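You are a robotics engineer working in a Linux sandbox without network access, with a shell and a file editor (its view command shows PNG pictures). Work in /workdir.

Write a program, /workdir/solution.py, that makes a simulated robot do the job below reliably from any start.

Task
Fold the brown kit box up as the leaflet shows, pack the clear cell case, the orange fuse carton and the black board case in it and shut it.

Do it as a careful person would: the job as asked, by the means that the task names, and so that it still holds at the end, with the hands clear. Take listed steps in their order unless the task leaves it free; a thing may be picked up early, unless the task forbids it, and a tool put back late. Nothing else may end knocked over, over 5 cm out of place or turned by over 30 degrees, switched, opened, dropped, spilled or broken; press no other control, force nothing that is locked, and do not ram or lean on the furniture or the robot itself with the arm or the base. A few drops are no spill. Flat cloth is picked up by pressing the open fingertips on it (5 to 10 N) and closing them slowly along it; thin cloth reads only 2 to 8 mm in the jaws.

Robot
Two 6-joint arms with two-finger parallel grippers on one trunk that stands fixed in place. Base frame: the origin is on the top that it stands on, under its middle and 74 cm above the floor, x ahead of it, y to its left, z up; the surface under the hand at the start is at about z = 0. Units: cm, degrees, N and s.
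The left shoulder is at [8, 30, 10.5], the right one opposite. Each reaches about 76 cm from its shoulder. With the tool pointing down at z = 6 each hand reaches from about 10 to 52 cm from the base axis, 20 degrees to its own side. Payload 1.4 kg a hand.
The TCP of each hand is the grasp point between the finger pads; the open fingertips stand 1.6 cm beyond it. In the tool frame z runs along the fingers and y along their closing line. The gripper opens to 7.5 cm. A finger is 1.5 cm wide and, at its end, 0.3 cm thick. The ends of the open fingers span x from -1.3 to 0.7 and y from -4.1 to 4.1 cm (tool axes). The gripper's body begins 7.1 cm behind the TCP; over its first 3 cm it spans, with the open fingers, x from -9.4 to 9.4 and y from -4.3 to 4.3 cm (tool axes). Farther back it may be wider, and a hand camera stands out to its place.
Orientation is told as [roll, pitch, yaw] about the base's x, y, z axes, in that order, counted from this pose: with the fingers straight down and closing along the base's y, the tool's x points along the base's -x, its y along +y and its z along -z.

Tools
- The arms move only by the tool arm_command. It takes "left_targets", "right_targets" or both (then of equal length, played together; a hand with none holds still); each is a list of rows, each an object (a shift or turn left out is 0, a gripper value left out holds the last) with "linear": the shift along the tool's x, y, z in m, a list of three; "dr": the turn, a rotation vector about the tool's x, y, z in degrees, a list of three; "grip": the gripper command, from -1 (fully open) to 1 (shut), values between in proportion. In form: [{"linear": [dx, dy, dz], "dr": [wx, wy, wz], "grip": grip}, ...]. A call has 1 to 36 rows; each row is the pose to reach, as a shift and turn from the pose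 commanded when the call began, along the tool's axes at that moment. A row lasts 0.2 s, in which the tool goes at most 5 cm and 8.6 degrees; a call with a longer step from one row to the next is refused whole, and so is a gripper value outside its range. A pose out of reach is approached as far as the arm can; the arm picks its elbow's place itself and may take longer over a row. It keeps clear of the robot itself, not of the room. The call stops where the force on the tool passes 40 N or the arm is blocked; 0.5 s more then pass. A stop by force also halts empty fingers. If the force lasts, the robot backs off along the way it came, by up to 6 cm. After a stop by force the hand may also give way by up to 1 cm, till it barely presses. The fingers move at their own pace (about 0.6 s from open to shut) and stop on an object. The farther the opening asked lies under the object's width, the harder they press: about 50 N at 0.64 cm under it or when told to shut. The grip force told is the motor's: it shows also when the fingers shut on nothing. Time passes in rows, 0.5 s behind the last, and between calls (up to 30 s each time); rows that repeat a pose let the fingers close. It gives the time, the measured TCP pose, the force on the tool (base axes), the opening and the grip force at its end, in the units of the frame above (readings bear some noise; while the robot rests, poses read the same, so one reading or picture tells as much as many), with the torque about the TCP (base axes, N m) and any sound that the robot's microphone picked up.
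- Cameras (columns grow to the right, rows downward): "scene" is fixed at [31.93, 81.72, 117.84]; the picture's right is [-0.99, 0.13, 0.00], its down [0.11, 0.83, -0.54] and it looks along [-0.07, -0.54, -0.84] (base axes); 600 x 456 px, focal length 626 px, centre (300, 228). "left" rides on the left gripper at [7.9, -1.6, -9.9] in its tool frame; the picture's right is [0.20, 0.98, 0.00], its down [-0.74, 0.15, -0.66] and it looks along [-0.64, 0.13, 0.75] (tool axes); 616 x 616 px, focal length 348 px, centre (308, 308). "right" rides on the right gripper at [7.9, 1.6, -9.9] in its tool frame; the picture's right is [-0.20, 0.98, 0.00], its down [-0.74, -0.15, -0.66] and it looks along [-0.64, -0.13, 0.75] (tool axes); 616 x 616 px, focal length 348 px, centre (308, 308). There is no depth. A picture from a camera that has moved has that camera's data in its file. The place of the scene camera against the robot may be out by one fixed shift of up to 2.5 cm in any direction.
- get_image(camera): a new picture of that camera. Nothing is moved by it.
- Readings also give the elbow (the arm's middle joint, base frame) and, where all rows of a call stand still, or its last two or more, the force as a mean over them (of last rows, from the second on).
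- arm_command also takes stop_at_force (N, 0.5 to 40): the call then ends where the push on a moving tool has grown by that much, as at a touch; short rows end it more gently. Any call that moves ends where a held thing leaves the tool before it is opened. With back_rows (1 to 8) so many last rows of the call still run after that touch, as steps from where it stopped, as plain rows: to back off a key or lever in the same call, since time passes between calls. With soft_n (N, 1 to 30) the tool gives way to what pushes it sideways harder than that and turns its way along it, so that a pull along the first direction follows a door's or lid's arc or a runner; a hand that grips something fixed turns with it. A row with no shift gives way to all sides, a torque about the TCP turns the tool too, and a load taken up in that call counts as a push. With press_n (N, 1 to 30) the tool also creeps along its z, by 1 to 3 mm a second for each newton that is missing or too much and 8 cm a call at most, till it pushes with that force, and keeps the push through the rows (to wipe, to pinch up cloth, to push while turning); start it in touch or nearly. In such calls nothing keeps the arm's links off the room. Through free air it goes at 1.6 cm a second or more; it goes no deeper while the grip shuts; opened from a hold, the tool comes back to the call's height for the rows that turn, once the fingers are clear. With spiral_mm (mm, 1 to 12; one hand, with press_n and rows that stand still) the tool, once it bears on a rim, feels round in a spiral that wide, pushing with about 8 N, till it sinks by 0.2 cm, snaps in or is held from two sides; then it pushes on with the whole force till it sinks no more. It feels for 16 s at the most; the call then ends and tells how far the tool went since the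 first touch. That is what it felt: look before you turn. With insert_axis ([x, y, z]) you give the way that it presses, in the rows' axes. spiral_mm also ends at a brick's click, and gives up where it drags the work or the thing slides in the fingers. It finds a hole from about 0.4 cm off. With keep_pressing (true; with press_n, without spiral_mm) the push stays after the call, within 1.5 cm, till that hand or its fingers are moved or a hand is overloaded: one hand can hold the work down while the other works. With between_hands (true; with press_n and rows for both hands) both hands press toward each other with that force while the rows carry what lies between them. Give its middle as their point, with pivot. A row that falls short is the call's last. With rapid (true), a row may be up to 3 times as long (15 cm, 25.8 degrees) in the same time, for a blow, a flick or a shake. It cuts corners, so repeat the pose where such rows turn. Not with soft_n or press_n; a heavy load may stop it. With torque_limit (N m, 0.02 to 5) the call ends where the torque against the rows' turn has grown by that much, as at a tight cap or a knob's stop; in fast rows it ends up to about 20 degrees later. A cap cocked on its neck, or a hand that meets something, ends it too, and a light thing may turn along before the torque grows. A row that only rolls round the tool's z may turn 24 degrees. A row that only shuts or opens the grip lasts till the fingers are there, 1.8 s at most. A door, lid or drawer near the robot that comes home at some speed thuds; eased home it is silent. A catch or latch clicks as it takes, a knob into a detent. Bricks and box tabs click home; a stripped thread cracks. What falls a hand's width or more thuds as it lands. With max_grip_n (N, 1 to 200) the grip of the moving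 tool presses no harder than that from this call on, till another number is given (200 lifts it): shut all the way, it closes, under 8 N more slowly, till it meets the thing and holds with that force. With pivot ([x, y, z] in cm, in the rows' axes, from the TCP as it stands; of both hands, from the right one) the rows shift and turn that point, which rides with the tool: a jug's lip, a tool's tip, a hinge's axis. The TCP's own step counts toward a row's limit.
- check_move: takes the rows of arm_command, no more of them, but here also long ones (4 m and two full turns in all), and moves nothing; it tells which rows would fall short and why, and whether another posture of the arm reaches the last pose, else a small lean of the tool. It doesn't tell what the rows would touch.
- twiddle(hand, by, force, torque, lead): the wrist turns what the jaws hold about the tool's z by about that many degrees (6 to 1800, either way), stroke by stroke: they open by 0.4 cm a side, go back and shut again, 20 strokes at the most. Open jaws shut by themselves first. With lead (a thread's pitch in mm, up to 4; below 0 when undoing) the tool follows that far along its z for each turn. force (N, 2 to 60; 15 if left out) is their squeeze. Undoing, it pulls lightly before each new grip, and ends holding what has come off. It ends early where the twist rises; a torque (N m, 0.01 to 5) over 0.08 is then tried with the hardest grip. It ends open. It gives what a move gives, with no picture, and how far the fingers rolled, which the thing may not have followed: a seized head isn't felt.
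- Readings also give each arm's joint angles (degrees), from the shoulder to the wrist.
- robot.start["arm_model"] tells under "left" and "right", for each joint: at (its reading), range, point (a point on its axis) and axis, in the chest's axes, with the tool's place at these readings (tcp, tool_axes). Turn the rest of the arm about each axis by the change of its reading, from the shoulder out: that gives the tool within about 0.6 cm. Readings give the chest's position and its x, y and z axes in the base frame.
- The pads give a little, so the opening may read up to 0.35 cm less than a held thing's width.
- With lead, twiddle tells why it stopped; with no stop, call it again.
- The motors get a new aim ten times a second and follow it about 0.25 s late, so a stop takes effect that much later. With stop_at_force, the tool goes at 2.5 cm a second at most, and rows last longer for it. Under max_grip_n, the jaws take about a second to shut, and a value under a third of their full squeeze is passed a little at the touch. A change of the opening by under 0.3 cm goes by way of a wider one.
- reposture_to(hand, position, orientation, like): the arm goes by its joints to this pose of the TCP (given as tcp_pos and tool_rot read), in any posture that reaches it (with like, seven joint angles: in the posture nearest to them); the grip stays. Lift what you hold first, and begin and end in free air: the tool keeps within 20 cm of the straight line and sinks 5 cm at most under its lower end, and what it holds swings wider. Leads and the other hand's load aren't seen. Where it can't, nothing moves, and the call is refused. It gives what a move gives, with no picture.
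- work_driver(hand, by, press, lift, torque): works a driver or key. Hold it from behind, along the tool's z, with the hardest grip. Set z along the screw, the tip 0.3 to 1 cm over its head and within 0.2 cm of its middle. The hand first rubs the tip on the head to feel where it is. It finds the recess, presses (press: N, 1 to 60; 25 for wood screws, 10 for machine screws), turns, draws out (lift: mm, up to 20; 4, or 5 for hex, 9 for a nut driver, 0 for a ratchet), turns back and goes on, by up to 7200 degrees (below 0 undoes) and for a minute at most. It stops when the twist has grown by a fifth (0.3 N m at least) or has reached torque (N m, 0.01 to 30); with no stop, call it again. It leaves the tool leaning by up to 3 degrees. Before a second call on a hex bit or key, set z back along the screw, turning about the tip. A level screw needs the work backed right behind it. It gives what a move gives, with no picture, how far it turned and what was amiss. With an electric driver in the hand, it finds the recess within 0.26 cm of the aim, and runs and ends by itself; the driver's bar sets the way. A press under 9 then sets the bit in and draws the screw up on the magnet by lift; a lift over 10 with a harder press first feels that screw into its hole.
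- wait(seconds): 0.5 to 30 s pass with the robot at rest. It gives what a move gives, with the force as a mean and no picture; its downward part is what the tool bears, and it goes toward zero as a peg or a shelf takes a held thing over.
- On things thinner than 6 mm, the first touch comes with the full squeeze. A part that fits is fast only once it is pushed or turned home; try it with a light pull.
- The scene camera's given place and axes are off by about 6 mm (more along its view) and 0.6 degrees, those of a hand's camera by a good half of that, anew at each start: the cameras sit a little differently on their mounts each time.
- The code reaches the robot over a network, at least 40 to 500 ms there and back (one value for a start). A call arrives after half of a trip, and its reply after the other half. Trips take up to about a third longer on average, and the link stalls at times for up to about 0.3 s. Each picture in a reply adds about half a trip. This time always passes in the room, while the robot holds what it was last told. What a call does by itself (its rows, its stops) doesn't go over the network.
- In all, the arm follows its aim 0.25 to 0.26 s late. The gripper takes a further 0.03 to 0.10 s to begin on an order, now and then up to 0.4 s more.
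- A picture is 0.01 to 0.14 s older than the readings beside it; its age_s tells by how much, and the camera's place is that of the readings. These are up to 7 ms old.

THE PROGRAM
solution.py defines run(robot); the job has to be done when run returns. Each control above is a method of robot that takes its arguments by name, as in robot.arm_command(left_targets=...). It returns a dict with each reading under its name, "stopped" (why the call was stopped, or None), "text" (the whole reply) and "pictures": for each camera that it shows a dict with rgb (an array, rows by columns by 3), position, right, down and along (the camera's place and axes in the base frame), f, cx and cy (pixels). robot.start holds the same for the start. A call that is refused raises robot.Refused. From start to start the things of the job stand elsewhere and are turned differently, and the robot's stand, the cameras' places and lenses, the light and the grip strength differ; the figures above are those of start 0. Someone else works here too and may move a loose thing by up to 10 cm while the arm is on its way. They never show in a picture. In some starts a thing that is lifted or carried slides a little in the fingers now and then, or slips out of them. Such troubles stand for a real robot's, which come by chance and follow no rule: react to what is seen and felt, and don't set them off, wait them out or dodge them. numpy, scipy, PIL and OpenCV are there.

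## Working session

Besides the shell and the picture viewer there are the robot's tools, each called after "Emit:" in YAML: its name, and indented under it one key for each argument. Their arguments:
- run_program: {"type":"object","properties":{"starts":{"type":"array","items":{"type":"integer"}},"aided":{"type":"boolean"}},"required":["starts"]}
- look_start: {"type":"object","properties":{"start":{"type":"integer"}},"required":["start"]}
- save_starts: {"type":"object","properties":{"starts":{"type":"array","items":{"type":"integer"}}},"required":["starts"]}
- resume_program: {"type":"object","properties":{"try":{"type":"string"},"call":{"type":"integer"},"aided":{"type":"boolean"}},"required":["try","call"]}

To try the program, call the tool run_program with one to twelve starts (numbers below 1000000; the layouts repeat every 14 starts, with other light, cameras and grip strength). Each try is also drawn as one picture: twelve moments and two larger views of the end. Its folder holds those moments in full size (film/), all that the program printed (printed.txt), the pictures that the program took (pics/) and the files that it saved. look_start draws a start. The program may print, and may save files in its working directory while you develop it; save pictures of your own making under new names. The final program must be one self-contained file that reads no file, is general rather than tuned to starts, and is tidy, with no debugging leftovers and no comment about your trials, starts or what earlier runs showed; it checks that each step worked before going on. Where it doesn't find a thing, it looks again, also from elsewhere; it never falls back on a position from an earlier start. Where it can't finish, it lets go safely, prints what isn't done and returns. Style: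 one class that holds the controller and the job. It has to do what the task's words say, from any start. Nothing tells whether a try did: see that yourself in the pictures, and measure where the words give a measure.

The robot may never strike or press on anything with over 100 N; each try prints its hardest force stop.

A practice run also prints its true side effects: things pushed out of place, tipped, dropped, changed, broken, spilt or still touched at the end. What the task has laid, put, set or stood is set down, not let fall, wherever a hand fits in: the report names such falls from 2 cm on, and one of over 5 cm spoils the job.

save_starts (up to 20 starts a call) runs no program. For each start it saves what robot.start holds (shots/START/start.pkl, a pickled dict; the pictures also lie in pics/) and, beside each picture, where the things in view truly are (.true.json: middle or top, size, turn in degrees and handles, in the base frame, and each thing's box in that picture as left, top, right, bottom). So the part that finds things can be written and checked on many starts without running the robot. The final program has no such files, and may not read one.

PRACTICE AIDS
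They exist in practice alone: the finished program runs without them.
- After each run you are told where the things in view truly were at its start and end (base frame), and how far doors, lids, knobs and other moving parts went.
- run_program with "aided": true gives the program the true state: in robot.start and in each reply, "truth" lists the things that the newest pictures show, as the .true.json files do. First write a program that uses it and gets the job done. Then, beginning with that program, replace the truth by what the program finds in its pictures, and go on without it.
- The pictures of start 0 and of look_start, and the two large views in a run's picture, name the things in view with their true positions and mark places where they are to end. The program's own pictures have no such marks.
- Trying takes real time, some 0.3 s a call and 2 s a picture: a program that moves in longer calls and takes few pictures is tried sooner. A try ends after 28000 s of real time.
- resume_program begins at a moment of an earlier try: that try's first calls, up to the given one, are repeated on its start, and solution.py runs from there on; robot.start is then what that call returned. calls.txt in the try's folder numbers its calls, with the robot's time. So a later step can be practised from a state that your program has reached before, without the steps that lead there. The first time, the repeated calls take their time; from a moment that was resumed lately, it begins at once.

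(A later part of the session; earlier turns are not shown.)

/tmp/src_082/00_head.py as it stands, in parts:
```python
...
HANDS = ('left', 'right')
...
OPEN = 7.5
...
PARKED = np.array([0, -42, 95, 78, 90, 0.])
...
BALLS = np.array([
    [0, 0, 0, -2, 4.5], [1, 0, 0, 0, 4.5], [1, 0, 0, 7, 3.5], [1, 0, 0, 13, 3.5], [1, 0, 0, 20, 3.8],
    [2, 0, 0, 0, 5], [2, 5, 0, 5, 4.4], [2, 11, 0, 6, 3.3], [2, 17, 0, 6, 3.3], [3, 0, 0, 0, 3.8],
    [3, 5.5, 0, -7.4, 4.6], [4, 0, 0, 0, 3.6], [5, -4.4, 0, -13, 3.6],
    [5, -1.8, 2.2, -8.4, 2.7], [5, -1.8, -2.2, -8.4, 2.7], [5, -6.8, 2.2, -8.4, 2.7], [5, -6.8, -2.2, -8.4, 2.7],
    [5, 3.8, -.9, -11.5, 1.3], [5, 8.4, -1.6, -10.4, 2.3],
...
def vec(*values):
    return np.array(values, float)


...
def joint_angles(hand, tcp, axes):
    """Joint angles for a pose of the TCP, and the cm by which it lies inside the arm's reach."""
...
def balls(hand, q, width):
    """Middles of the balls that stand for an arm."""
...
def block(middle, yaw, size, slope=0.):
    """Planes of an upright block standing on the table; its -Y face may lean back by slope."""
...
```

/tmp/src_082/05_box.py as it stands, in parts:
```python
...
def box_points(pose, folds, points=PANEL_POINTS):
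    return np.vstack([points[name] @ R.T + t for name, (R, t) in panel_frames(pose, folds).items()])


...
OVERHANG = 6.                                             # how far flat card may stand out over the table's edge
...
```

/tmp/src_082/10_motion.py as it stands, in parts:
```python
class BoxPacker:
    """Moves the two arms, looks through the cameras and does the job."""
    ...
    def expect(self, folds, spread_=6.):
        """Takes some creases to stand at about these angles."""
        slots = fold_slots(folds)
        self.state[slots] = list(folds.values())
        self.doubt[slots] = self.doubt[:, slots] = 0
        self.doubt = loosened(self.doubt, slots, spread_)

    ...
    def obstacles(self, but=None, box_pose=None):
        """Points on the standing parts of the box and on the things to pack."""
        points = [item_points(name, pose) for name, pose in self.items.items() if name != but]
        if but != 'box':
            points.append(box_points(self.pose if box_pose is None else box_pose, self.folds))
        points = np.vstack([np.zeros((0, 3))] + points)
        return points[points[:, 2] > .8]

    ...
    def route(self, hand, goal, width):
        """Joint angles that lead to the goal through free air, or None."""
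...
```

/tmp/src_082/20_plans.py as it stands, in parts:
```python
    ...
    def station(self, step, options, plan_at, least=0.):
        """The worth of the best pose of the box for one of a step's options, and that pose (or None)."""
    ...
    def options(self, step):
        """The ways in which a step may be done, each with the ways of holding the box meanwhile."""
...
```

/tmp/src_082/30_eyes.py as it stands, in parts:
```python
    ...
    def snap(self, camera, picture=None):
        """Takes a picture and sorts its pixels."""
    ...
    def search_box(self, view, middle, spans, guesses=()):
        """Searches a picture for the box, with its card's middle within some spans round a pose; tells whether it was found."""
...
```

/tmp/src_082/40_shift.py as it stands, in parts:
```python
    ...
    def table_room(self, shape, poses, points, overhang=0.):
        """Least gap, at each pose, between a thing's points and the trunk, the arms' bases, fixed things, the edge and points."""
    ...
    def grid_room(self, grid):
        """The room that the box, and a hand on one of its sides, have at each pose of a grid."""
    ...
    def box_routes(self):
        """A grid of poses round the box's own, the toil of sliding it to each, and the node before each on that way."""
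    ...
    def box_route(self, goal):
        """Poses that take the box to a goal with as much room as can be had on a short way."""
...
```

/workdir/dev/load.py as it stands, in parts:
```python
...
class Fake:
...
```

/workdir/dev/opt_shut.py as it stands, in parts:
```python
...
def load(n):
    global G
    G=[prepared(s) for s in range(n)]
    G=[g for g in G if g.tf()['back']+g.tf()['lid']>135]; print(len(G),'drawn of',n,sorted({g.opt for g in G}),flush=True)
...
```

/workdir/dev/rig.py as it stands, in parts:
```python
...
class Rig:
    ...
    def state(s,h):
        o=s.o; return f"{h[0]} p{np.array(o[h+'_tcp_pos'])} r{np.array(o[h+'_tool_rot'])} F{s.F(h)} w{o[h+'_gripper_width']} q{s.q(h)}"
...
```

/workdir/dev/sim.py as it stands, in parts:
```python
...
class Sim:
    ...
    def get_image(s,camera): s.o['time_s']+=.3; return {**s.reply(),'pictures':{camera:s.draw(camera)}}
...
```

View /tmp/m.png

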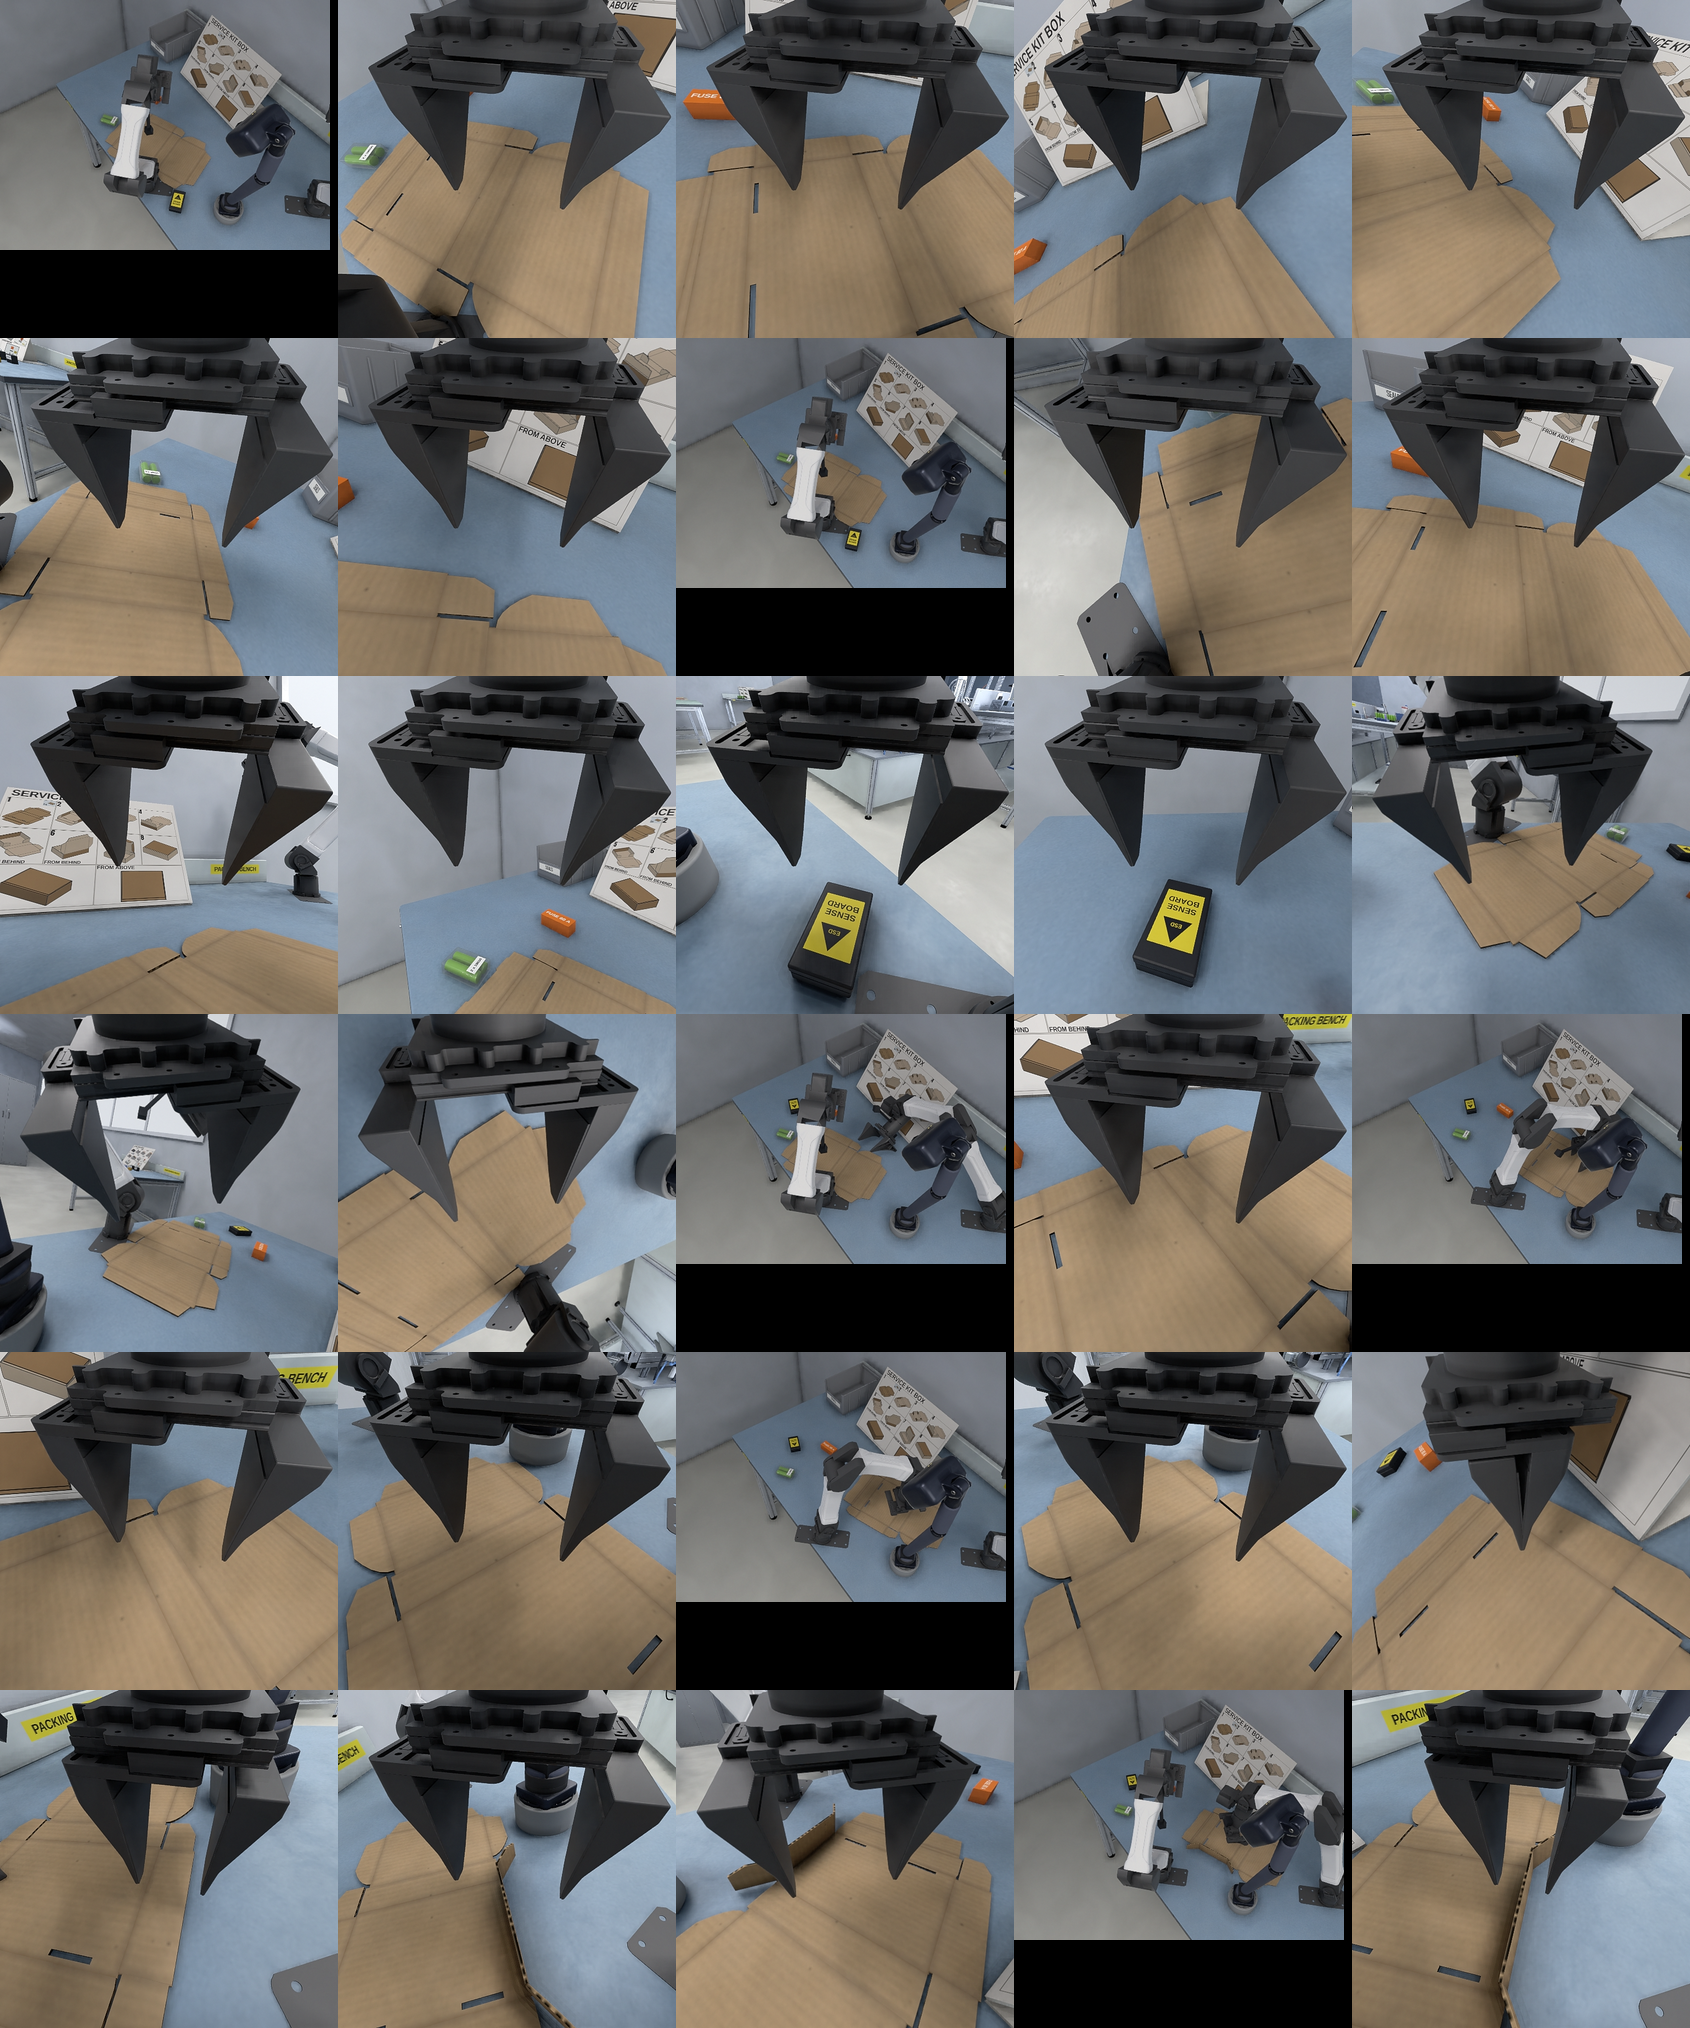

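```bash
cd /workdir; python3 dev/mont.py /tmp/m.png 5 .55 $(ls runs/082_start142/pics/*.png | sort -t/ -k4 -n | sed -n 32,46p); ls runs/082_start142/pics/*.png | sort -t/ -k4 -n | sed -n 32,46p | xargs -n1 basename | tr '\n' ' '; cat runs/082_start142/pics/215_right.json; awk '$4=="get_image"' runs/082_start142/calls.txt | sed -n 28,44p | tr '\n' ';'; grep -n "^BALLS" -B3 -A22 src/00_head.py; grep -n "^def balls" -A12 src/00_head.py; grep -n "^def block" -A10 src/00_head.py
```

```text
186_scene.png 193_left.png 210_left.png 215_right.png 220_left.png 266_left.png 267_scene.png 270_left.png 281_left.png 286_right.png 291_left.png 305_left.png 306_scene.png 309_left.png 317_left.png {"position": [23.44, -2.33, 14.42], "right": [-0.6958, 0.608, 0.3824], "down": [0.6933, 0.4291, 0.579], "along": [0.1879, 0.6679, -0.7201], "f": 347.8, "cx": 308.0, "cy": 308.0, "age_s": 0.027}155 276.8 s get_image;156 277.0 s get_image;162 295.8 s get_image;178 319.6 s get_image;182 328.8 s get_image;187 338.7 s get_image;230 403.9 s get_image;231 404.4 s get_image;234 408.3 s get_image;245 424.8 s get_image;249 434.5 s get_image;254 443.2 s get_image;266 477.4 s get_image;267 477.9 s get_image;270 483.1 s get_image;278 495.1 s get_image;282 504.5 s get_image;33-SHORT_ROW = r'(left|right) hand out of reach.*?row (\d+).*?short by ([\d.]+) cm'
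34-
35-# Balls round the links: link number, place in the link's axes, radius.
36:BALLS = np.array([
37-    [0, 0, 0, -2, 4.5], [1, 0, 0, 0, 4.5], [1, 0, 0, 7, 3.5], [1, 0, 0, 13, 3.5], [1, 0, 0, 20, 3.8],
38-    [2, 0, 0, 0, 5], [2, 5, 0, 5, 4.4], [2, 11, 0, 6, 3.3], [2, 17, 0, 6, 3.3], [3, 0, 0, 0, 3.8],
39-    [3, 5.5, 0, -7.4, 4.6], [4, 0, 0, 0, 3.6], [5, -4.4, 0, -13, 3.6],
40-    [5, -1.8, 2.2, -8.4, 2.7], [5, -1.8, -2.2, -8.4, 2.7], [5, -6.8, 2.2, -8.4, 2.7], [5, -6.8, -2.2, -8.4, 2.7],
41-    [5, 3.8, -.9, -11.5, 1.3], [5, 8.4, -1.6, -10.4, 2.3],
42-    [5, -1.6, 1, -4.5, 2.3], [5, -1.6, -1, -4.5, 2.3], [5, -6, 1, -5, 2.1], [5, -6, -1, -5, 2.1],
43-    [5, -1.2, .3, -1.4, 1.7], [5, -1.2, -.3, -1.4, 1.7], [5, 0, .1, .8, .8], [5, 0, -.1, .8, .8]])
44-BULK = BALLS[:, 4] + np.r_[0, .9, .7, .3, .4, 1.8, 1.4, .8, 1.1, 1.2, .6, np.zeros(10), .6, .6, np.zeros(4)]      # toward the other arm
45-FEET = np.array([(6, 30 * s + y, 2.6) for s in (1, -1) for y in (-7.3, -3.6, 3.6, 7.3)])      # balls round the arms' base plates
46-WRIST, CAMERA, FINGERS = 9, 17, 19                        # first ball of each group
47-
48-# One point of a hand's way: fingertips' middle, tool axes, opening, force to exert, and which finger exerts it.
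49-Way = namedtuple('Way', 'tip axes width force finger', defaults=(0., np.zeros(3), 0))
50-
51-
52-def vec(*values):
53-    return np.array(values, float)
54-
55-
56-def unit(v):
57-    return v / np.linalg.norm(v, axis=-1, keepdims=True)
58-
169:def balls(hand, q, width):
170-    """Middles of the balls that stand for an arm."""
171-    p, R = links(hand, q)
172-    link = BALLS[:, 0].astype(int)
173-    local = np.broadcast_to(BALLS[:, 1:4], np.shape(q)[:-1] + (len(BALLS), 3)).copy()
174-    local[..., CAMERA:FINGERS, 1] *= SIDE[hand]
175-    local[..., FINGERS:, 1] += np.sign(BALLS[FINGERS:, 2]) * np.asarray(width, float)[..., None] / 2
176-    return p[..., link, :] + apply(R[..., link, :, :], local)
177-
178-
179-def gaps(a, radii_a, b, radii_b):
180-    """Least gap between two sets of balls."""
181-    squares = (a ** 2).sum(-1)[..., None] + (b ** 2).sum(-1)[..., None, :] - 2 * a @ inverse(b)
185:def block(middle, yaw, size, slope=0.):
186-    """Planes of an upright block standing on the table; its -Y face may lean back by slope."""
187-    R = about(Z, yaw)
188-    normals = np.array([R @ X, -R @ X, R @ Y, R @ (-Y * cos(slope) + Z * sin(slope)), Z])
189-    foot = vec(middle[0], middle[1], 0)
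190-    points = foot + np.array([R @ X * size[0], -R @ X * size[0], R @ Y * size[1], -R @ Y * size[1], 2 * Z * size[2]]) / 2
191-    return normals, np.sum(normals * points, 1)
192-
```

View /tmp/m.png

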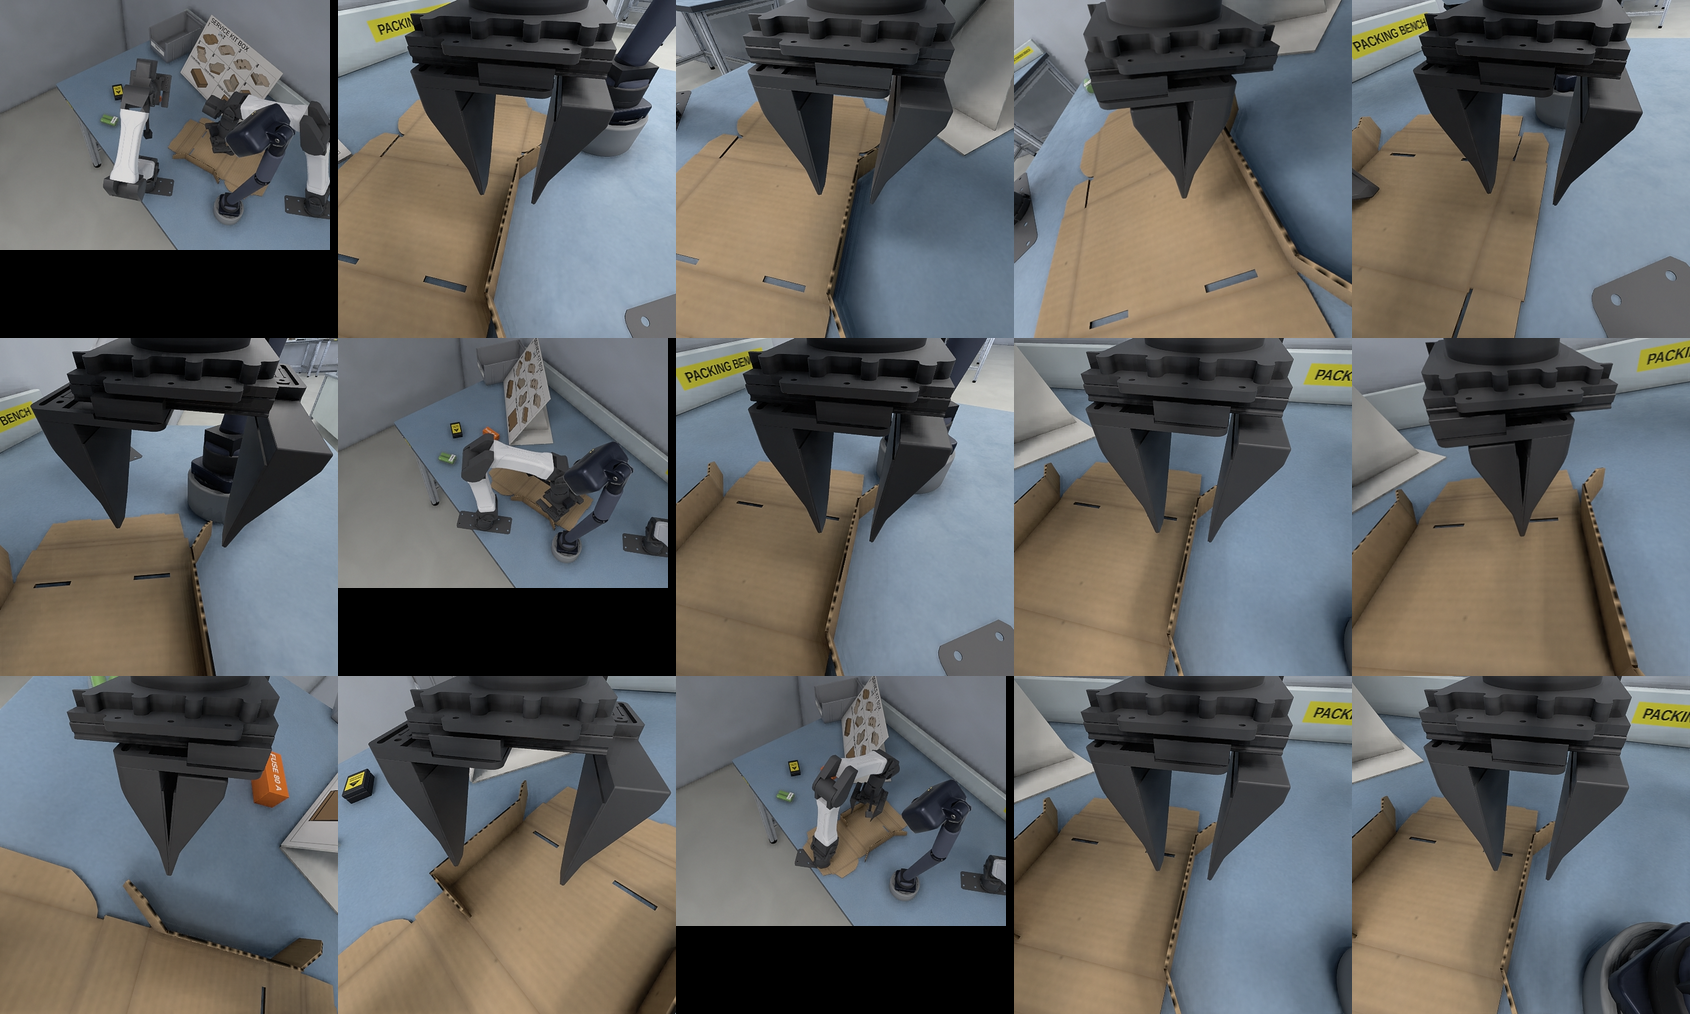

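```bash
cd /workdir; sed -n 1,60p src/30_eyes.py | grep -n "def snap" -A22; sed -n 150,182p runs/082_start142/calls.txt | tr '\n' ';'; cat runs/083_start142/log.txt | cut -c1-150; cat runs/082_start142/pics/000_left.json; for f in 178_left 185_right 193_left 210_left; do cat runs/082_start142/pics/$f.json; echo; done
```

```text
27:    def snap(self, camera, picture=None):
28-        """Takes a picture and sorts its pixels."""
29-        if picture is None:
30-            if camera in HANDS:
31-                self.pause(.5)
32-            picture = self.robot.get_image(camera=camera)['pictures'][camera]
33-        mount = Eye(vec(*picture['position']), np.array([picture[axis] for axis in ('right', 'down', 'along')]).T,
34-                    vec(picture['f'], picture['cx'] - .5, picture['cy'] - .5))
35-        view = View(camera, None, None, mount, colours_of(np.asarray(picture['rgb'])), None)
36-        if camera in HANDS:
37-            q = self.read_angles(camera)
38-            tcp, R = (field[5] for field in links(camera, q))
39-            view = view._replace(q=q, width=self.readings[camera + '_gripper_width'],
40-                                 mount=Eye(R.T @ (mount.origin - tcp), R.T @ mount.axes, mount.lens))
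41-            self.last_views[camera] = view
42-            if view.width > 3 and self.readings[camera + '_gripper_force'] < 3:
43-                self.see_fingertips(view)
44-        shown = self.robot_in(view) == 0
45-        tints = self.tints.setdefault(camera, [])
46-        tints.append(table_colour(view.colours[shown]))
47-        tint, count = tints[-1]
48-        if count < 20000:
49-            tint = max(tints, key=lambda known: known[1])[0]
150 266.4 s arm_command;151 268.7 s arm_command;152 273.9 s arm_command;153 275.5 s arm_command;154 276.6 s wait;155 276.8 s get_image;156 277.0 s get_image;157 286.1 s arm_command;158 287.7 s arm_command;159 292.7 s arm_command;160 294.6 s arm_command;161 295.7 s wait;162 295.8 s get_image;163 297.3 s arm_command;164 301.1 s arm_command;165 302.5 s arm_command;166 303.9 s arm_command;167 305.3 s arm_command;168 306.7 s arm_command;169 308.1 s arm_command;170 309.5 s arm_command;171 310.9 s arm_command;172 312.4 s arm_command;173 313.8 s arm_command;174 315.0 s arm_command;175 315.8 s arm_command;176 318.4 s arm_command;177 319.5 s wait;178 319.6 s get_image;179 323.4 s arm_command;180 327.4 s arm_command;181 328.7 s wait;182 328.8 s get_image;#0 t0   search scene True [  25.    33.  -112.4] err [ 0.5 -0.3  0.6]
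#0 t0   leaflet [  52.5   12.1 -141.5] 1
#0 t0   map True 2
#5 t9   see scene True 113 0 d [ 0.1 -0.1 -0. ] err [ 0.6 -0.4  0.6] 
#5 t9   leaflet [  51.1   11.3 -138.5] 2
#5 t9   map True 3
#5 t9   item cell scene 0.74 err [ 0.3 -0.4  6. ]
#5 t9   item cell scene 0.76 err [0.3 0.  2. ]
#5 t9   item fuse scene 0.0 err [0. 0. 0.]
#5 t9   item fuse scene 0.0 err [0. 0. 0.]
#5 t9   item board scene 1.09 err [ 0.8 -0.6  3. ]
#5 t9   item board scene 1.09 err [ 0.8 -0.6  3. ]
#8 t14   see left True 103 1 d [-0.7  0.2  0.1] err [-0.1 -0.1  0.7] 
#11 t18   see left True 45 0 d [-0.2  0.5 -0. ] err [-0.3  0.3  0.7] 
#14 t23   see left True 71 0 d [-0.  -0.  -0.1] err [-0.3  0.3  0.7] 
#17 t29   see left True 58 0 d [ 0.1  0.  -0.2] err [-0.2  0.4  0.5] 
#20 t35   see left True 51 1 d [-0.  0. -0.] err [-0.3  0.4  0.4] 
#23 t40   see left True 52 1 d [0.  0.  0.1] err [-0.3  0.4  0.5] 
#23 t40 CAL left True [-0.3 -0.4  1.   0.4  1.3 -1.4] [ 0.2 -0.7  0.2  0.1 -0.1  0.1  0.4 -0.1  0.3]
#23 t40   leaflet [  49.6   10.9 -135. ] 2
#23 t40   map True 3
#23 t40   item cell scene 0.78 err [-0.3  0.6 -1. ]
#23 t40   item cell scene 0.79 err [-0.3  0.7  2. ]
#23 t40   item fuse scene 0.0 err [0. 0. 0.]
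#23 t40   item fuse scene 0.0 err [0. 0. 0.]
#23 t40   item board scene 1.08 err [-0.   0.2  5. ]
#23 t40   item board scene 1.09 err [0.  0.2 3.5]
#25 t44   item fuse scene 0.0 err [0. 0. 0.]
#28 t50   item fuse left 0.0 err [0. 0. 0.]
#31 t56   item fuse left 1.01 err [-0.3  0.3  0. ]
{"position": [32.04, 27.92, 22.46], "right": [-0.2052, 0.9787, -0.0096], "down": [0.7408, 0.1617, 0.652], "along": [0.6396, 0.1266, -0.7582], "f": 347.8, "cx": 308.0, "cy": 308.0, "age_s": 0.022}{"position": [20.18, 19.63, 19.74], "right": [0.8065, -0.5843, 0.0902], "down": [-0.4703, -0.5415, 0.6968], "along": [-0.3583, -0.6044, -0.7116], "f": 347.8, "cx": 308.0, "cy": 308.0, "age_s": 0.043}
{"position": [23.3, -6.95, 17.63], "right": [-0.9897, -0.1343, -0.0508], "down": [-0.1264, 0.6463, 0.7526], "along": [-0.0683, 0.7512, -0.6566], "f": 347.8, "cx": 308.0, "cy": 308.0, "age_s": 0.037}
{"position": [17.69, 19.4, 17.86], "right": [0.9789, -0.2028, -0.0247], "down": [-0.1341, -0.7296, 0.6706], "along": [-0.1541, -0.6531, -0.7414], "f": 347.8, "cx": 308.0, "cy": 308.0, "age_s": 0.046}
{"position": [27.42, -4.88, 18.68], "right": [-0.9581, 0.2863, 0.0073], "down": [0.2278, 0.7461, 0.6257], "along": [0.1738, 0.6012, -0.78], "f": 347.8, "cx": 308.0, "cy": 308.0, "age_s": 0.02}
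```

Emit:
save_starts:
  starts: [142]

```text
shots/142: start.pkl, pics/000_scene.true.json, pics/000_right.true.json, pics/000_left.true.json
```

```bash
cd /workdir; cat > /tmp/d1.py <<'EOF'
exec(open('dev/load.py').read())
from PIL import Image
D=pickle.load(open('runs/083_start142/views.pkl','rb'))
g=BoxPacker(Fake(142)); g.state[:]=D['state']; g.blocks=D['blocks']; g.table=D['table']; g.mirror=1
for c,p in g.readings['pictures'].items(): g.snap(c,p)
g.state[:]=D['state']
g.items={'clear cell case':vec(32.3,50.7,78),'orange fuse carton':vec(47.8,35,57),'black board case':vec(44,53,0)}
g.sent=g.wanted={h:PARKED.copy() for h in HANDS}
J=json.load(open('runs/082_start142/pics/186_scene.json')); J['rgb']=np.array(Image.open('runs/082_start142/pics/186_scene.png').convert('RGB'))
v=g.snap('scene',J)
for side in ('right side','left side'):
    g.expect({'left side':0,'right side':0},.1); g.expect({side:88},1)
    print(side,g.search_box(v,vec(20,5,-113),(12,12,30)),g.pose)
g.expect({'left side':0,'right side':0},.1); g.expect({'right side':88},1); g.search_box(v,vec(20,5,-113),(12,12,30))
w,goal=g.station('left side',g.options('left side'),g.best_plan); print(w,goal)
poses=g.box_route(goal); shape=box_points((0,0,0),g.folds)
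room=g.table_room(shape,poses,g.obstacles('box')*vec(1,1,0),OVERHANG)
T=D['truth']; tb=block(T['centre'],T['yaw'],T['size'],22); print(T['size'])
for p,r in zip(poses,room):
    W=box_points(p,g.folds); print(p,round(r,1),[round((W@n.T-o).max(-1).min(),1) for n,o in g.blocks+[tb]])
pickle.dump({k:v for k,v in g.__dict__.items() if k in 'state doubt blocks table items mirror'.split()},open('/tmp/g142.pkl','wb'))
EOF
python3 /tmp/d1.py; grep -n "^GRID\|^OVERHANG\|^BENCH\|^STATIONS" -A1 src/*.py | cut -c1-220; grep -n "^def glide" -A10 src/*.py
```

```text
right side True [  24.98    6.28 -114.18]
left side False [  24.98    6.28 -114.18]
0.8635659447528075 [22.  9. 60.]
[42.0, 19.3, 26.5]
[  25.1     6.22 -113.99] 0.3 [np.float64(0.3), np.float64(15.6), np.float64(34.8), np.float64(-0.7)]
[  25.1     7.7  -113.99] 0.7 [np.float64(0.7), np.float64(16.7), np.float64(33.7), np.float64(-0.3)]
[  25.51    8.96 -116.05] 1.1 [np.float64(1.1), np.float64(17.8), np.float64(32.6), np.float64(-0.4)]
[  26.1     9.97 -118.98] 0.8 [np.float64(1.2), np.float64(18.9), np.float64(31.7), np.float64(0.0)]
[  26.75   10.87 -122.22] 0.5 [np.float64(1.6), np.float64(20.0), np.float64(30.9), np.float64(0.1)]
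[  27.46   11.58 -125.79] 0.9 [np.float64(1.9), np.float64(21.1), np.float64(30.2), np.float64(0.4)]
[  28.15   12.31 -129.39] 1.8 [np.float64(2.4), np.float64(22.2), np.float64(29.5), np.float64(0.8)]
[  28.66   13.07 -133.23] 0.8 [np.float64(2.9), np.float64(22.7), np.float64(29.0), np.float64(1.2)]
[  29.14   13.84 -137.09] 0.7 [np.float64(3.1), np.float64(22.7), np.float64(27.9), np.float64(1.9)]
[  29.41   14.65 -141.11] 1.4 [np.float64(3.0), np.float64(22.5), np.float64(26.7), np.float64(2.3)]
[  29.6    15.39 -145.26] 2.5 [np.float64(2.9), np.float64(22.4), np.float64(25.7), np.float64(2.2)]
[  29.6    15.99 -149.75] 2.8 [np.float64(2.8), np.float64(22.4), np.float64(24.9), np.float64(2.1)]
[  29.6    16.42 -154.43] 2.8 [np.float64(2.8), np.float64(22.3), np.float64(24.3), np.float64(2.0)]
[  29.58   16.72 -159.23] 2.7 [np.float64(2.7), np.float64(22.3), np.float64(23.9), np.float64(1.8)]
[  29.26   16.72 -164.02] 2.1 [np.float64(2.6), np.float64(22.2), np.float64(24.0), np.float64(1.8)]
[  28.94   16.72 -168.82] 2.0 [np.float64(2.6), np.float64(22.2), np.float64(24.3), np.float64(1.7)]
[  28.62   16.72 -173.62] 2.7 [np.float64(2.7), np.float64(22.3), np.float64(24.7), np.float64(1.7)]
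[  28.3    16.72 -178.41] 2.7 [np.float64(2.7), np.float64(22.3), np.float64(25.2), np.float64(1.7)]
[  28.1    16.72 -183.25] 2.5 [np.float64(2.5), np.float64(22.1), np.float64(25.7), np.float64(1.7)]
[  28.1    16.72 -188.16] 2.3 [np.float64(2.3), np.float64(21.9), np.float64(26.3), np.float64(1.4)]
[  27.84   16.46 -192.89] 2.2 [np.float64(2.2), np.float64(21.9), np.float64(27.2), np.float64(1.2)]
[  27.53   16.15 -197.58] 2.3 [np.float64(2.3), np.float64(21.9), np.float64(28.4), np.float64(1.1)]
[  27.21   15.84 -202.26] 2.4 [np.float64(2.4), np.float64(22.1), np.float64(29.6), np.float64(1.1)]
[  26.9    15.53 -206.95] 2.6 [np.float64(2.6), np.float64(22.3), np.float64(31.0), np.float64(1.2)]
[  26.6    15.22 -211.65] 2.9 [np.float64(2.9), np.float64(22.7), np.float64(32.4), np.float64(1.4)]
[  26.6    15.22 -216.56] 3.4 [np.float64(3.4), np.float64(23.2), np.float64(33.3), np.float64(1.7)]
[  26.6    15.22 -221.47] 3.8 [np.float64(3.8), np.float64(23.6), np.float64(32.8), np.float64(2.2)]
[  26.6    15.22 -226.39] 4.0 [np.float64(4.0), np.float64(23.7), np.float64(31.4), np.float64(2.6)]
[  26.6    15.22 -231.3 ] 3.5 [np.float64(3.5), np.float64(23.2), np.float64(30.2), np.float64(2.6)]
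[  26.6    15.22 -236.21] 3.1 [np.float64(3.1), np.float64(22.7), np.float64(28.9), np.float64(2.2)]
[  26.6    15.22 -241.13] 2.7 [np.float64(2.7), np.float64(22.3), np.float64(27.6), np.float64(1.8)]
[  26.6    15.22 -246.04] 2.5 [np.float64(2.5), np.float64(22.1), np.float64(26.5), np.float64(1.4)]
[  26.6    15.22 -250.95] 2.3 [np.float64(2.3), np.float64(21.9), np.float64(25.5), np.float64(1.1)]
[  26.6    15.22 -255.87] 2.2 [np.float64(2.2), np.float64(21.9), np.float64(24.2), np.float64(1.0)]
[  26.6    15.22 -260.78] 2.3 [np.float64(2.3), np.float64(22.0), np.float64(23.2), np.float64(1.0)]
[  26.6    15.11 -265.65] 2.4 [np.float64(2.4), np.float64(22.1), np.float64(21.7), np.float64(1.0)]
[  26.6    14.79 -270.45] 2.5 [np.float64(2.5), np.float64(22.2), np.float64(21.4), np.float64(1.0)]
[  26.37   14.26 -274.93] 2.7 [np.float64(2.7), np.float64(22.4), np.float64(21.6), np.float64(1.0)]
[  26.06   13.66 -279.29] 2.9 [np.float64(2.9), np.float64(22.7), np.float64(21.6), np.float64(1.1)]
[  25.55   12.9  -283.12] 3.2 [np.float64(3.2), np.float64(23.1), np.float64(21.1), np.float64(2.2)]
[  25.01   12.14 -286.93] 4.2 [np.float64(4.2), np.float64(23.5), np.float64(21.6), np.float64(3.0)]
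[  24.3    11.42 -290.5 ] 4.1 [np.float64(4.7), np.float64(24.1), np.float64(22.3), np.float64(3.4)]
[  23.58   10.7  -294.07] 4.0 [np.float64(5.5), np.float64(24.8), np.float64(23.2), np.float64(4.1)]
[  22.82    9.92 -297.37] 3.0 [np.float64(5.9), np.float64(25.4), np.float64(24.2), np.float64(4.7)]
[  22.    9. -300.] 1.8 [np.float64(6.5), np.float64(25.9), np.float64(25.4), np.float64(5.1)]
src/05_box.py:439:STATIONS = {'left side': [(21, 19, 135), (27, 18, 40), (21, 8, 60)], 'right side': [(19, 14, 150)],
src/05_box.py-440-            'right back ear': [(22, 16, 135)], 'right front ear': [(17, 12, 140)],
--
src/05_box.py:446:BENCH, BENCH_RADIUS = vec(23, 15, 0), 30.                 # the room that the box needs on its way between them
src/05_box.py:447:GRID = vec(1.5, 1.5, 7.5)                                 # the steps in which its poses are searched
src/05_box.py:448:OVERHANG = 6.                                             # how far flat card may stand out over the table's edge
src/05_box.py-449-
src/05_box.py:504:def glide(corners, step=1.5, turn=5.):
src/05_box.py-505-    """Evenly spaced poses (x, y, yaw) along straight legs."""
src/05_box.py-506-    corners = np.array(corners)
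src/05_box.py-507-    gone = np.r_[0, np.cumsum(np.linalg.norm(np.diff(corners, axis=0) / (step, step, turn), axis=1))]
src/05_box.py-508-    return np.array([np.interp(np.linspace(0, gone[-1], 2 + int(gone[-1])), gone, column) for column in corners.T]).T
src/05_box.py-509-
src/05_box.py-510-
src/05_box.py-511-def node_at(grid, poses):
src/05_box.py-512-    """The numbers of those poses of a grid (by yaw, x and y) that lie nearest to some others."""
src/05_box.py-513-    x, y, yaw = np.round((poses - grid[0, 0, 0]) / GRID).astype(int).T
src/05_box.py-514-    return np.ravel_multi_index((yaw, x, y), grid.shape[:3], mode=('wrap', 'clip', 'clip'))
```

```bash
cd /workdir; cat > /tmp/d2.py <<'EOF'
exec(open('dev/load.py').read())
g=BoxPacker(Fake(142))
for c,p in g.readings['pictures'].items(): g.snap(c,p)
d=pickle.load(open('/tmp/g142.pkl','rb')); g.state[:]=d.pop('state'); g.__dict__.update(d)
def q_of(f,h):
    J=json.load(open(f'runs/082_start142/pics/{f}.json')); A=np.array([J[a] for a in ('right','down','along')]).T; m=g.last_views[h].mount
    R=A@m.axes.T; return joint_angles(h,vec(*J['position'])-R@m.origin,R)[0]
qr=q_of('185_right','right'); ql=q_of('193_left','left'); print(qr,ql,q_of('210_left','left'),PARKED)
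tb=block((55.9,4.2,0),-139,vec(42,19.3,26.5),22)
def clear(h,q):
    m=balls(h,q+g.errors[h][:6],OPEN); c=(m@tb[0].T-tb[1]).max(-1)-BALLS[:,4]; k=np.unravel_index(c.argmin(),c.shape); return round(c.min(),1),k,m[k]
for seed in range(4):
  for turn in (0,-30,30,-60):
    g.random=np.random.default_rng(seed); g.wanted={'left':PARKED.copy(),'right':qr}; g.sent=dict(g.wanted)
    q=g.route('right',PARKED+vec(turn,0,0,0,0,0),OPEN); print(seed,turn,q is not None and (len(q)//2,clear('right',q)))
poses=g.box_route(vec(22,9,60)); print(poses[0],poses[-1],len(poses))
grid,toil,_=g.box_routes(); room=g.grid_room(grid)
print([ (int(grid[k,0,0,2]),round(room[k].max(),1)) for k in range(0,len(grid),2)])
EOF
python3 /tmp/d2.py; cat > solution.py <<'EOF'
def run(robot):
    print([(t['name'], t['centre'], t['yaw']) for t in robot.get_image(camera='scene')['truth'] if t['name'] in ('leaflet', 'brown kit box')])
EOF
```

```text
[ 67.04  19.73  89.04  63.11  88.46 -42.53] [ 69.24  -6.11 120.2   65.73  88.34 -44.08] [ 41.6   16.78  94.94  67.77  87.64 103.34] [  0. -42.  95.  78.  90.   0.]
0 0 (13, (np.float64(2.4), (np.int64(10), np.int64(22)), array([ 34.86, -10.48,  28.61])))
0 -30 (25, (np.float64(1.6), (np.int64(9), np.int64(26)), array([37.02, -9.77, 24.71])))
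0 30 (12, (np.float64(5.9), (np.int64(10), np.int64(24)), array([29.42, -8.88, 24.18])))
0 -60 (42, (np.float64(8.0), (np.int64(0), np.int64(18)), array([23.73, -6.45, 18.49])))
1 0 (13, (np.float64(2.4), (np.int64(10), np.int64(22)), array([ 34.86, -10.48,  28.61])))
1 -30 (23, (np.float64(3.0), (np.int64(9), np.int64(20)), array([32.34, -8.85, 22.29])))
1 30 (12, (np.float64(5.9), (np.int64(10), np.int64(24)), array([29.42, -8.88, 24.18])))
1 -60 (29, (np.float64(1.1), (np.int64(9), np.int64(20)), array([34.13, -7.96, 20.28])))
2 0 (13, (np.float64(2.4), (np.int64(10), np.int64(22)), array([ 34.86, -10.48,  28.61])))
2 -30 (20, (np.float64(1.7), (np.int64(11), np.int64(22)), array([36.07, -9.94, 28.3 ])))
2 30 (12, (np.float64(5.9), (np.int64(10), np.int64(24)), array([29.42, -8.88, 24.18])))
2 -60 (32, (np.float64(3.6), (np.int64(10), np.int64(26)), array([35.88, -9.82, 29.42])))
3 0 (13, (np.float64(2.4), (np.int64(10), np.int64(22)), array([ 34.86, -10.48,  28.61])))
3 -30 (25, (np.float64(9.1), (np.int64(19), np.int64(22)), array([ 26.46, -11.  ,  32.  ])))
3 30 (12, (np.float64(5.9), (np.int64(10), np.int64(24)), array([29.42, -8.88, 24.18])))
3 -60 (36, (np.float64(8.9), (np.int64(0), np.int64(18)), array([23.28, -7.32, 19.57])))
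[  25.1     6.22 -113.99] [  22.    9. -300.] 45
[(-113, np.float64(3.9)), (-98, np.float64(2.7)), (-83, np.float64(2.8)), (-68, np.float64(2.4)), (-53, np.float64(2.4)), (-38, np.float64(3.7)), (-23, np.float64(4.4)), (-8, np.float64(6.3)), (6, np.float64(5.9)), (21, np.float64(5.5)), (36, np.float64(4.6)), (51, np.float64(5.1)), (66, np.float64(5.0)), (81, np.float64(5.9)), (96, np.float64(6.3)), (111, np.float64(7.0)), (126, np.float64(7.4)), (141, np.float64(7.4)), (156, np.float64(7.0)), (171, np.float64(6.3)), (186, np.float64(4.6)), (201, np.float64(3.8)), (216, np.float64(4.5)), (231, np.float64(4.7))]
```

Emit:
resume_program:
  try: "082_start142"
  call: 169
  aided: true

```text
start 142: the program ran to its end; ended at 308 s after 1 calls; force stops 0; side effects: kit box right side is still touched; picture: runs/085_start142/film.png
truly, at the start (base frame, cm): brown kit box middle [24.5, 33.3, 0.2], turned 157.0 degrees; clear cell case middle [32.3, 50.7, 1.2], turned -12.0 degrees; orange fuse carton middle [47.8, 35.0, 1.4], turned 147.0 degrees; black board case middle [0.5, 17.8, 1.1], turned -95.0 degrees; brown kit box left side middle [34.7, 28.9, 0.2], turned to 0.0 degrees (shut 90.0, open 0.0); brown kit box left front ear middle [38.1, 36.7, 0.2], turned to 0.0 degrees (shut 90.0, open 0.0); brown kit box left back ear middle [31.4, 21.3, 0.2], turned to 0.0 degrees (shut 90.0, open 0.0); brown kit box front wall middle [27.8, 41.0, 0.2], turned to -0.0 degrees (shut 90.0, open 0.0); brown kit box wall top middle [28.7, 43.1, 0.2], turned to -0.0 degrees (shut 90.0, open 0.0); brown kit box inner wall middle [29.6, 45.1, 0.2], turned to 0.0 degrees (shut 90.0, open 0.0); brown kit box back wall middle [21.2, 25.6, 0.2], turned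 to -0.0 degrees (shut 90.0, open 0.0); brown kit box left lid wing middle [27.3, 14.1, 0.2], turned to 0.0 degrees (shut 90.0, open 0.0); brown kit box lid middle [18.1, 18.4, 0.2], turned to -0.0 degrees (shut 90.0, open 0.0); leaflet middle [55.9, 4.2, 13.3], turned -139.0 degrees; brown kit box right side middle [14.3, 37.6, 0.2], turned to 0.0 degrees (shut 90.0, open 0.0); brown kit box right front ear middle [17.7, 45.4, 0.2], turned to 0.0 degrees (shut 90.0, open 0.0)
truly, at the end (base frame, cm): brown kit box middle [17.0, 14.6, 0.3], turned -117.0 degrees; clear cell case middle [32.3, 50.7, 1.2], turned -12.0 degrees; brown kit box inside top [17.2, 14.5, 0.5], turned -117.0 degrees; orange fuse carton middle [47.8, 35.0, 1.4], turned 147.0 degrees; black board case middle [48.3, 50.8, 1.1], turned 113.0 degrees; brown kit box right side middle [12.9, 6.5, 2.4], turned to 91.4 degrees (shut 90.0, open 0.0); brown kit box right back ear middle [19.2, 1.7, 2.4], turned to -36.2 degrees (shut 90.0, open 0.0); brown kit box right front ear middle [5.1, 8.9, 2.4], turned to -36.2 degrees (shut 90.0, open 0.0); brown kit box back wall middle [24.5, 10.7, 0.3], turned to 0.1 degrees (shut 90.0, open 0.0); brown kit box front wall middle [9.6, 18.4, 0.3], turned to 0.4 degrees (shut 90.0, open 0.0); brown kit box wall top middle [7.6, 19.5, 0.4], turned to 0.0 degrees (shut 90.0, open 0.0); brown kit box inner wall middle [5.6, 20.5, 0.4], turned to 0.0 degrees (shut 90.0, open 0.0); brown kit box lid middle [31.4, 7.1, 0.3], turned to -0.1 degrees (shut 90.0, open 0.0); brown kit box left side middle [22.1, 24.4, 0.2], turned to 0.3 degrees (shut 90.0, open 0.0); brown kit box left back ear middle [29.5, 20.6, 0.2], turned to 0.3 degrees (shut 90.0, open 0.0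); brown kit box left front ear middle [14.6, 28.3, 0.2], turned to 0.6 degrees (shut 90.0, open 0.0)
truly, parts that move: brown kit box left side turns from 90 (shut) to 0 (open) degrees: 0 at the start, 0 to 0.3 on the way, 0.3 at the end; brown kit box left front ear turns from 90 (shut) to 0 (open) degrees: 0 at the start, 0 to 0.6 on the way, 0.6 at the end; brown kit box left back ear turns from 90 (shut) to 0 (open) degrees: 0 at the start, 0 to 0.3 on the way, 0.3 at the end; brown kit box front wall turns from 90 (shut) to 0 (open) degrees: -0 at the start, -0 to 0.4 on the way, 0.4 at the end; brown kit box wall top turns from 90 (shut) to 0 (open) degrees: -0 at the start, -0 to -0 on the way, 0 at the end; brown kit box inner wall turns from 90 (shut) to 0 (open) degrees: 0 at the start, 0 to 0 on the way, 0 at the end; brown kit box back wall turns from 90 (shut) to 0 (open) degrees: -0 at the start, -1 to 0.2 on the way, 0.1 at the end; brown kit box left lid wing turns from 90 (shut) to 0 (open) degrees: 0 at the start, 0 to 0.4 on the way, 0.4 at the end
[('brown kit box', [17.0, 14.6, 0.3], -117.0)]
```

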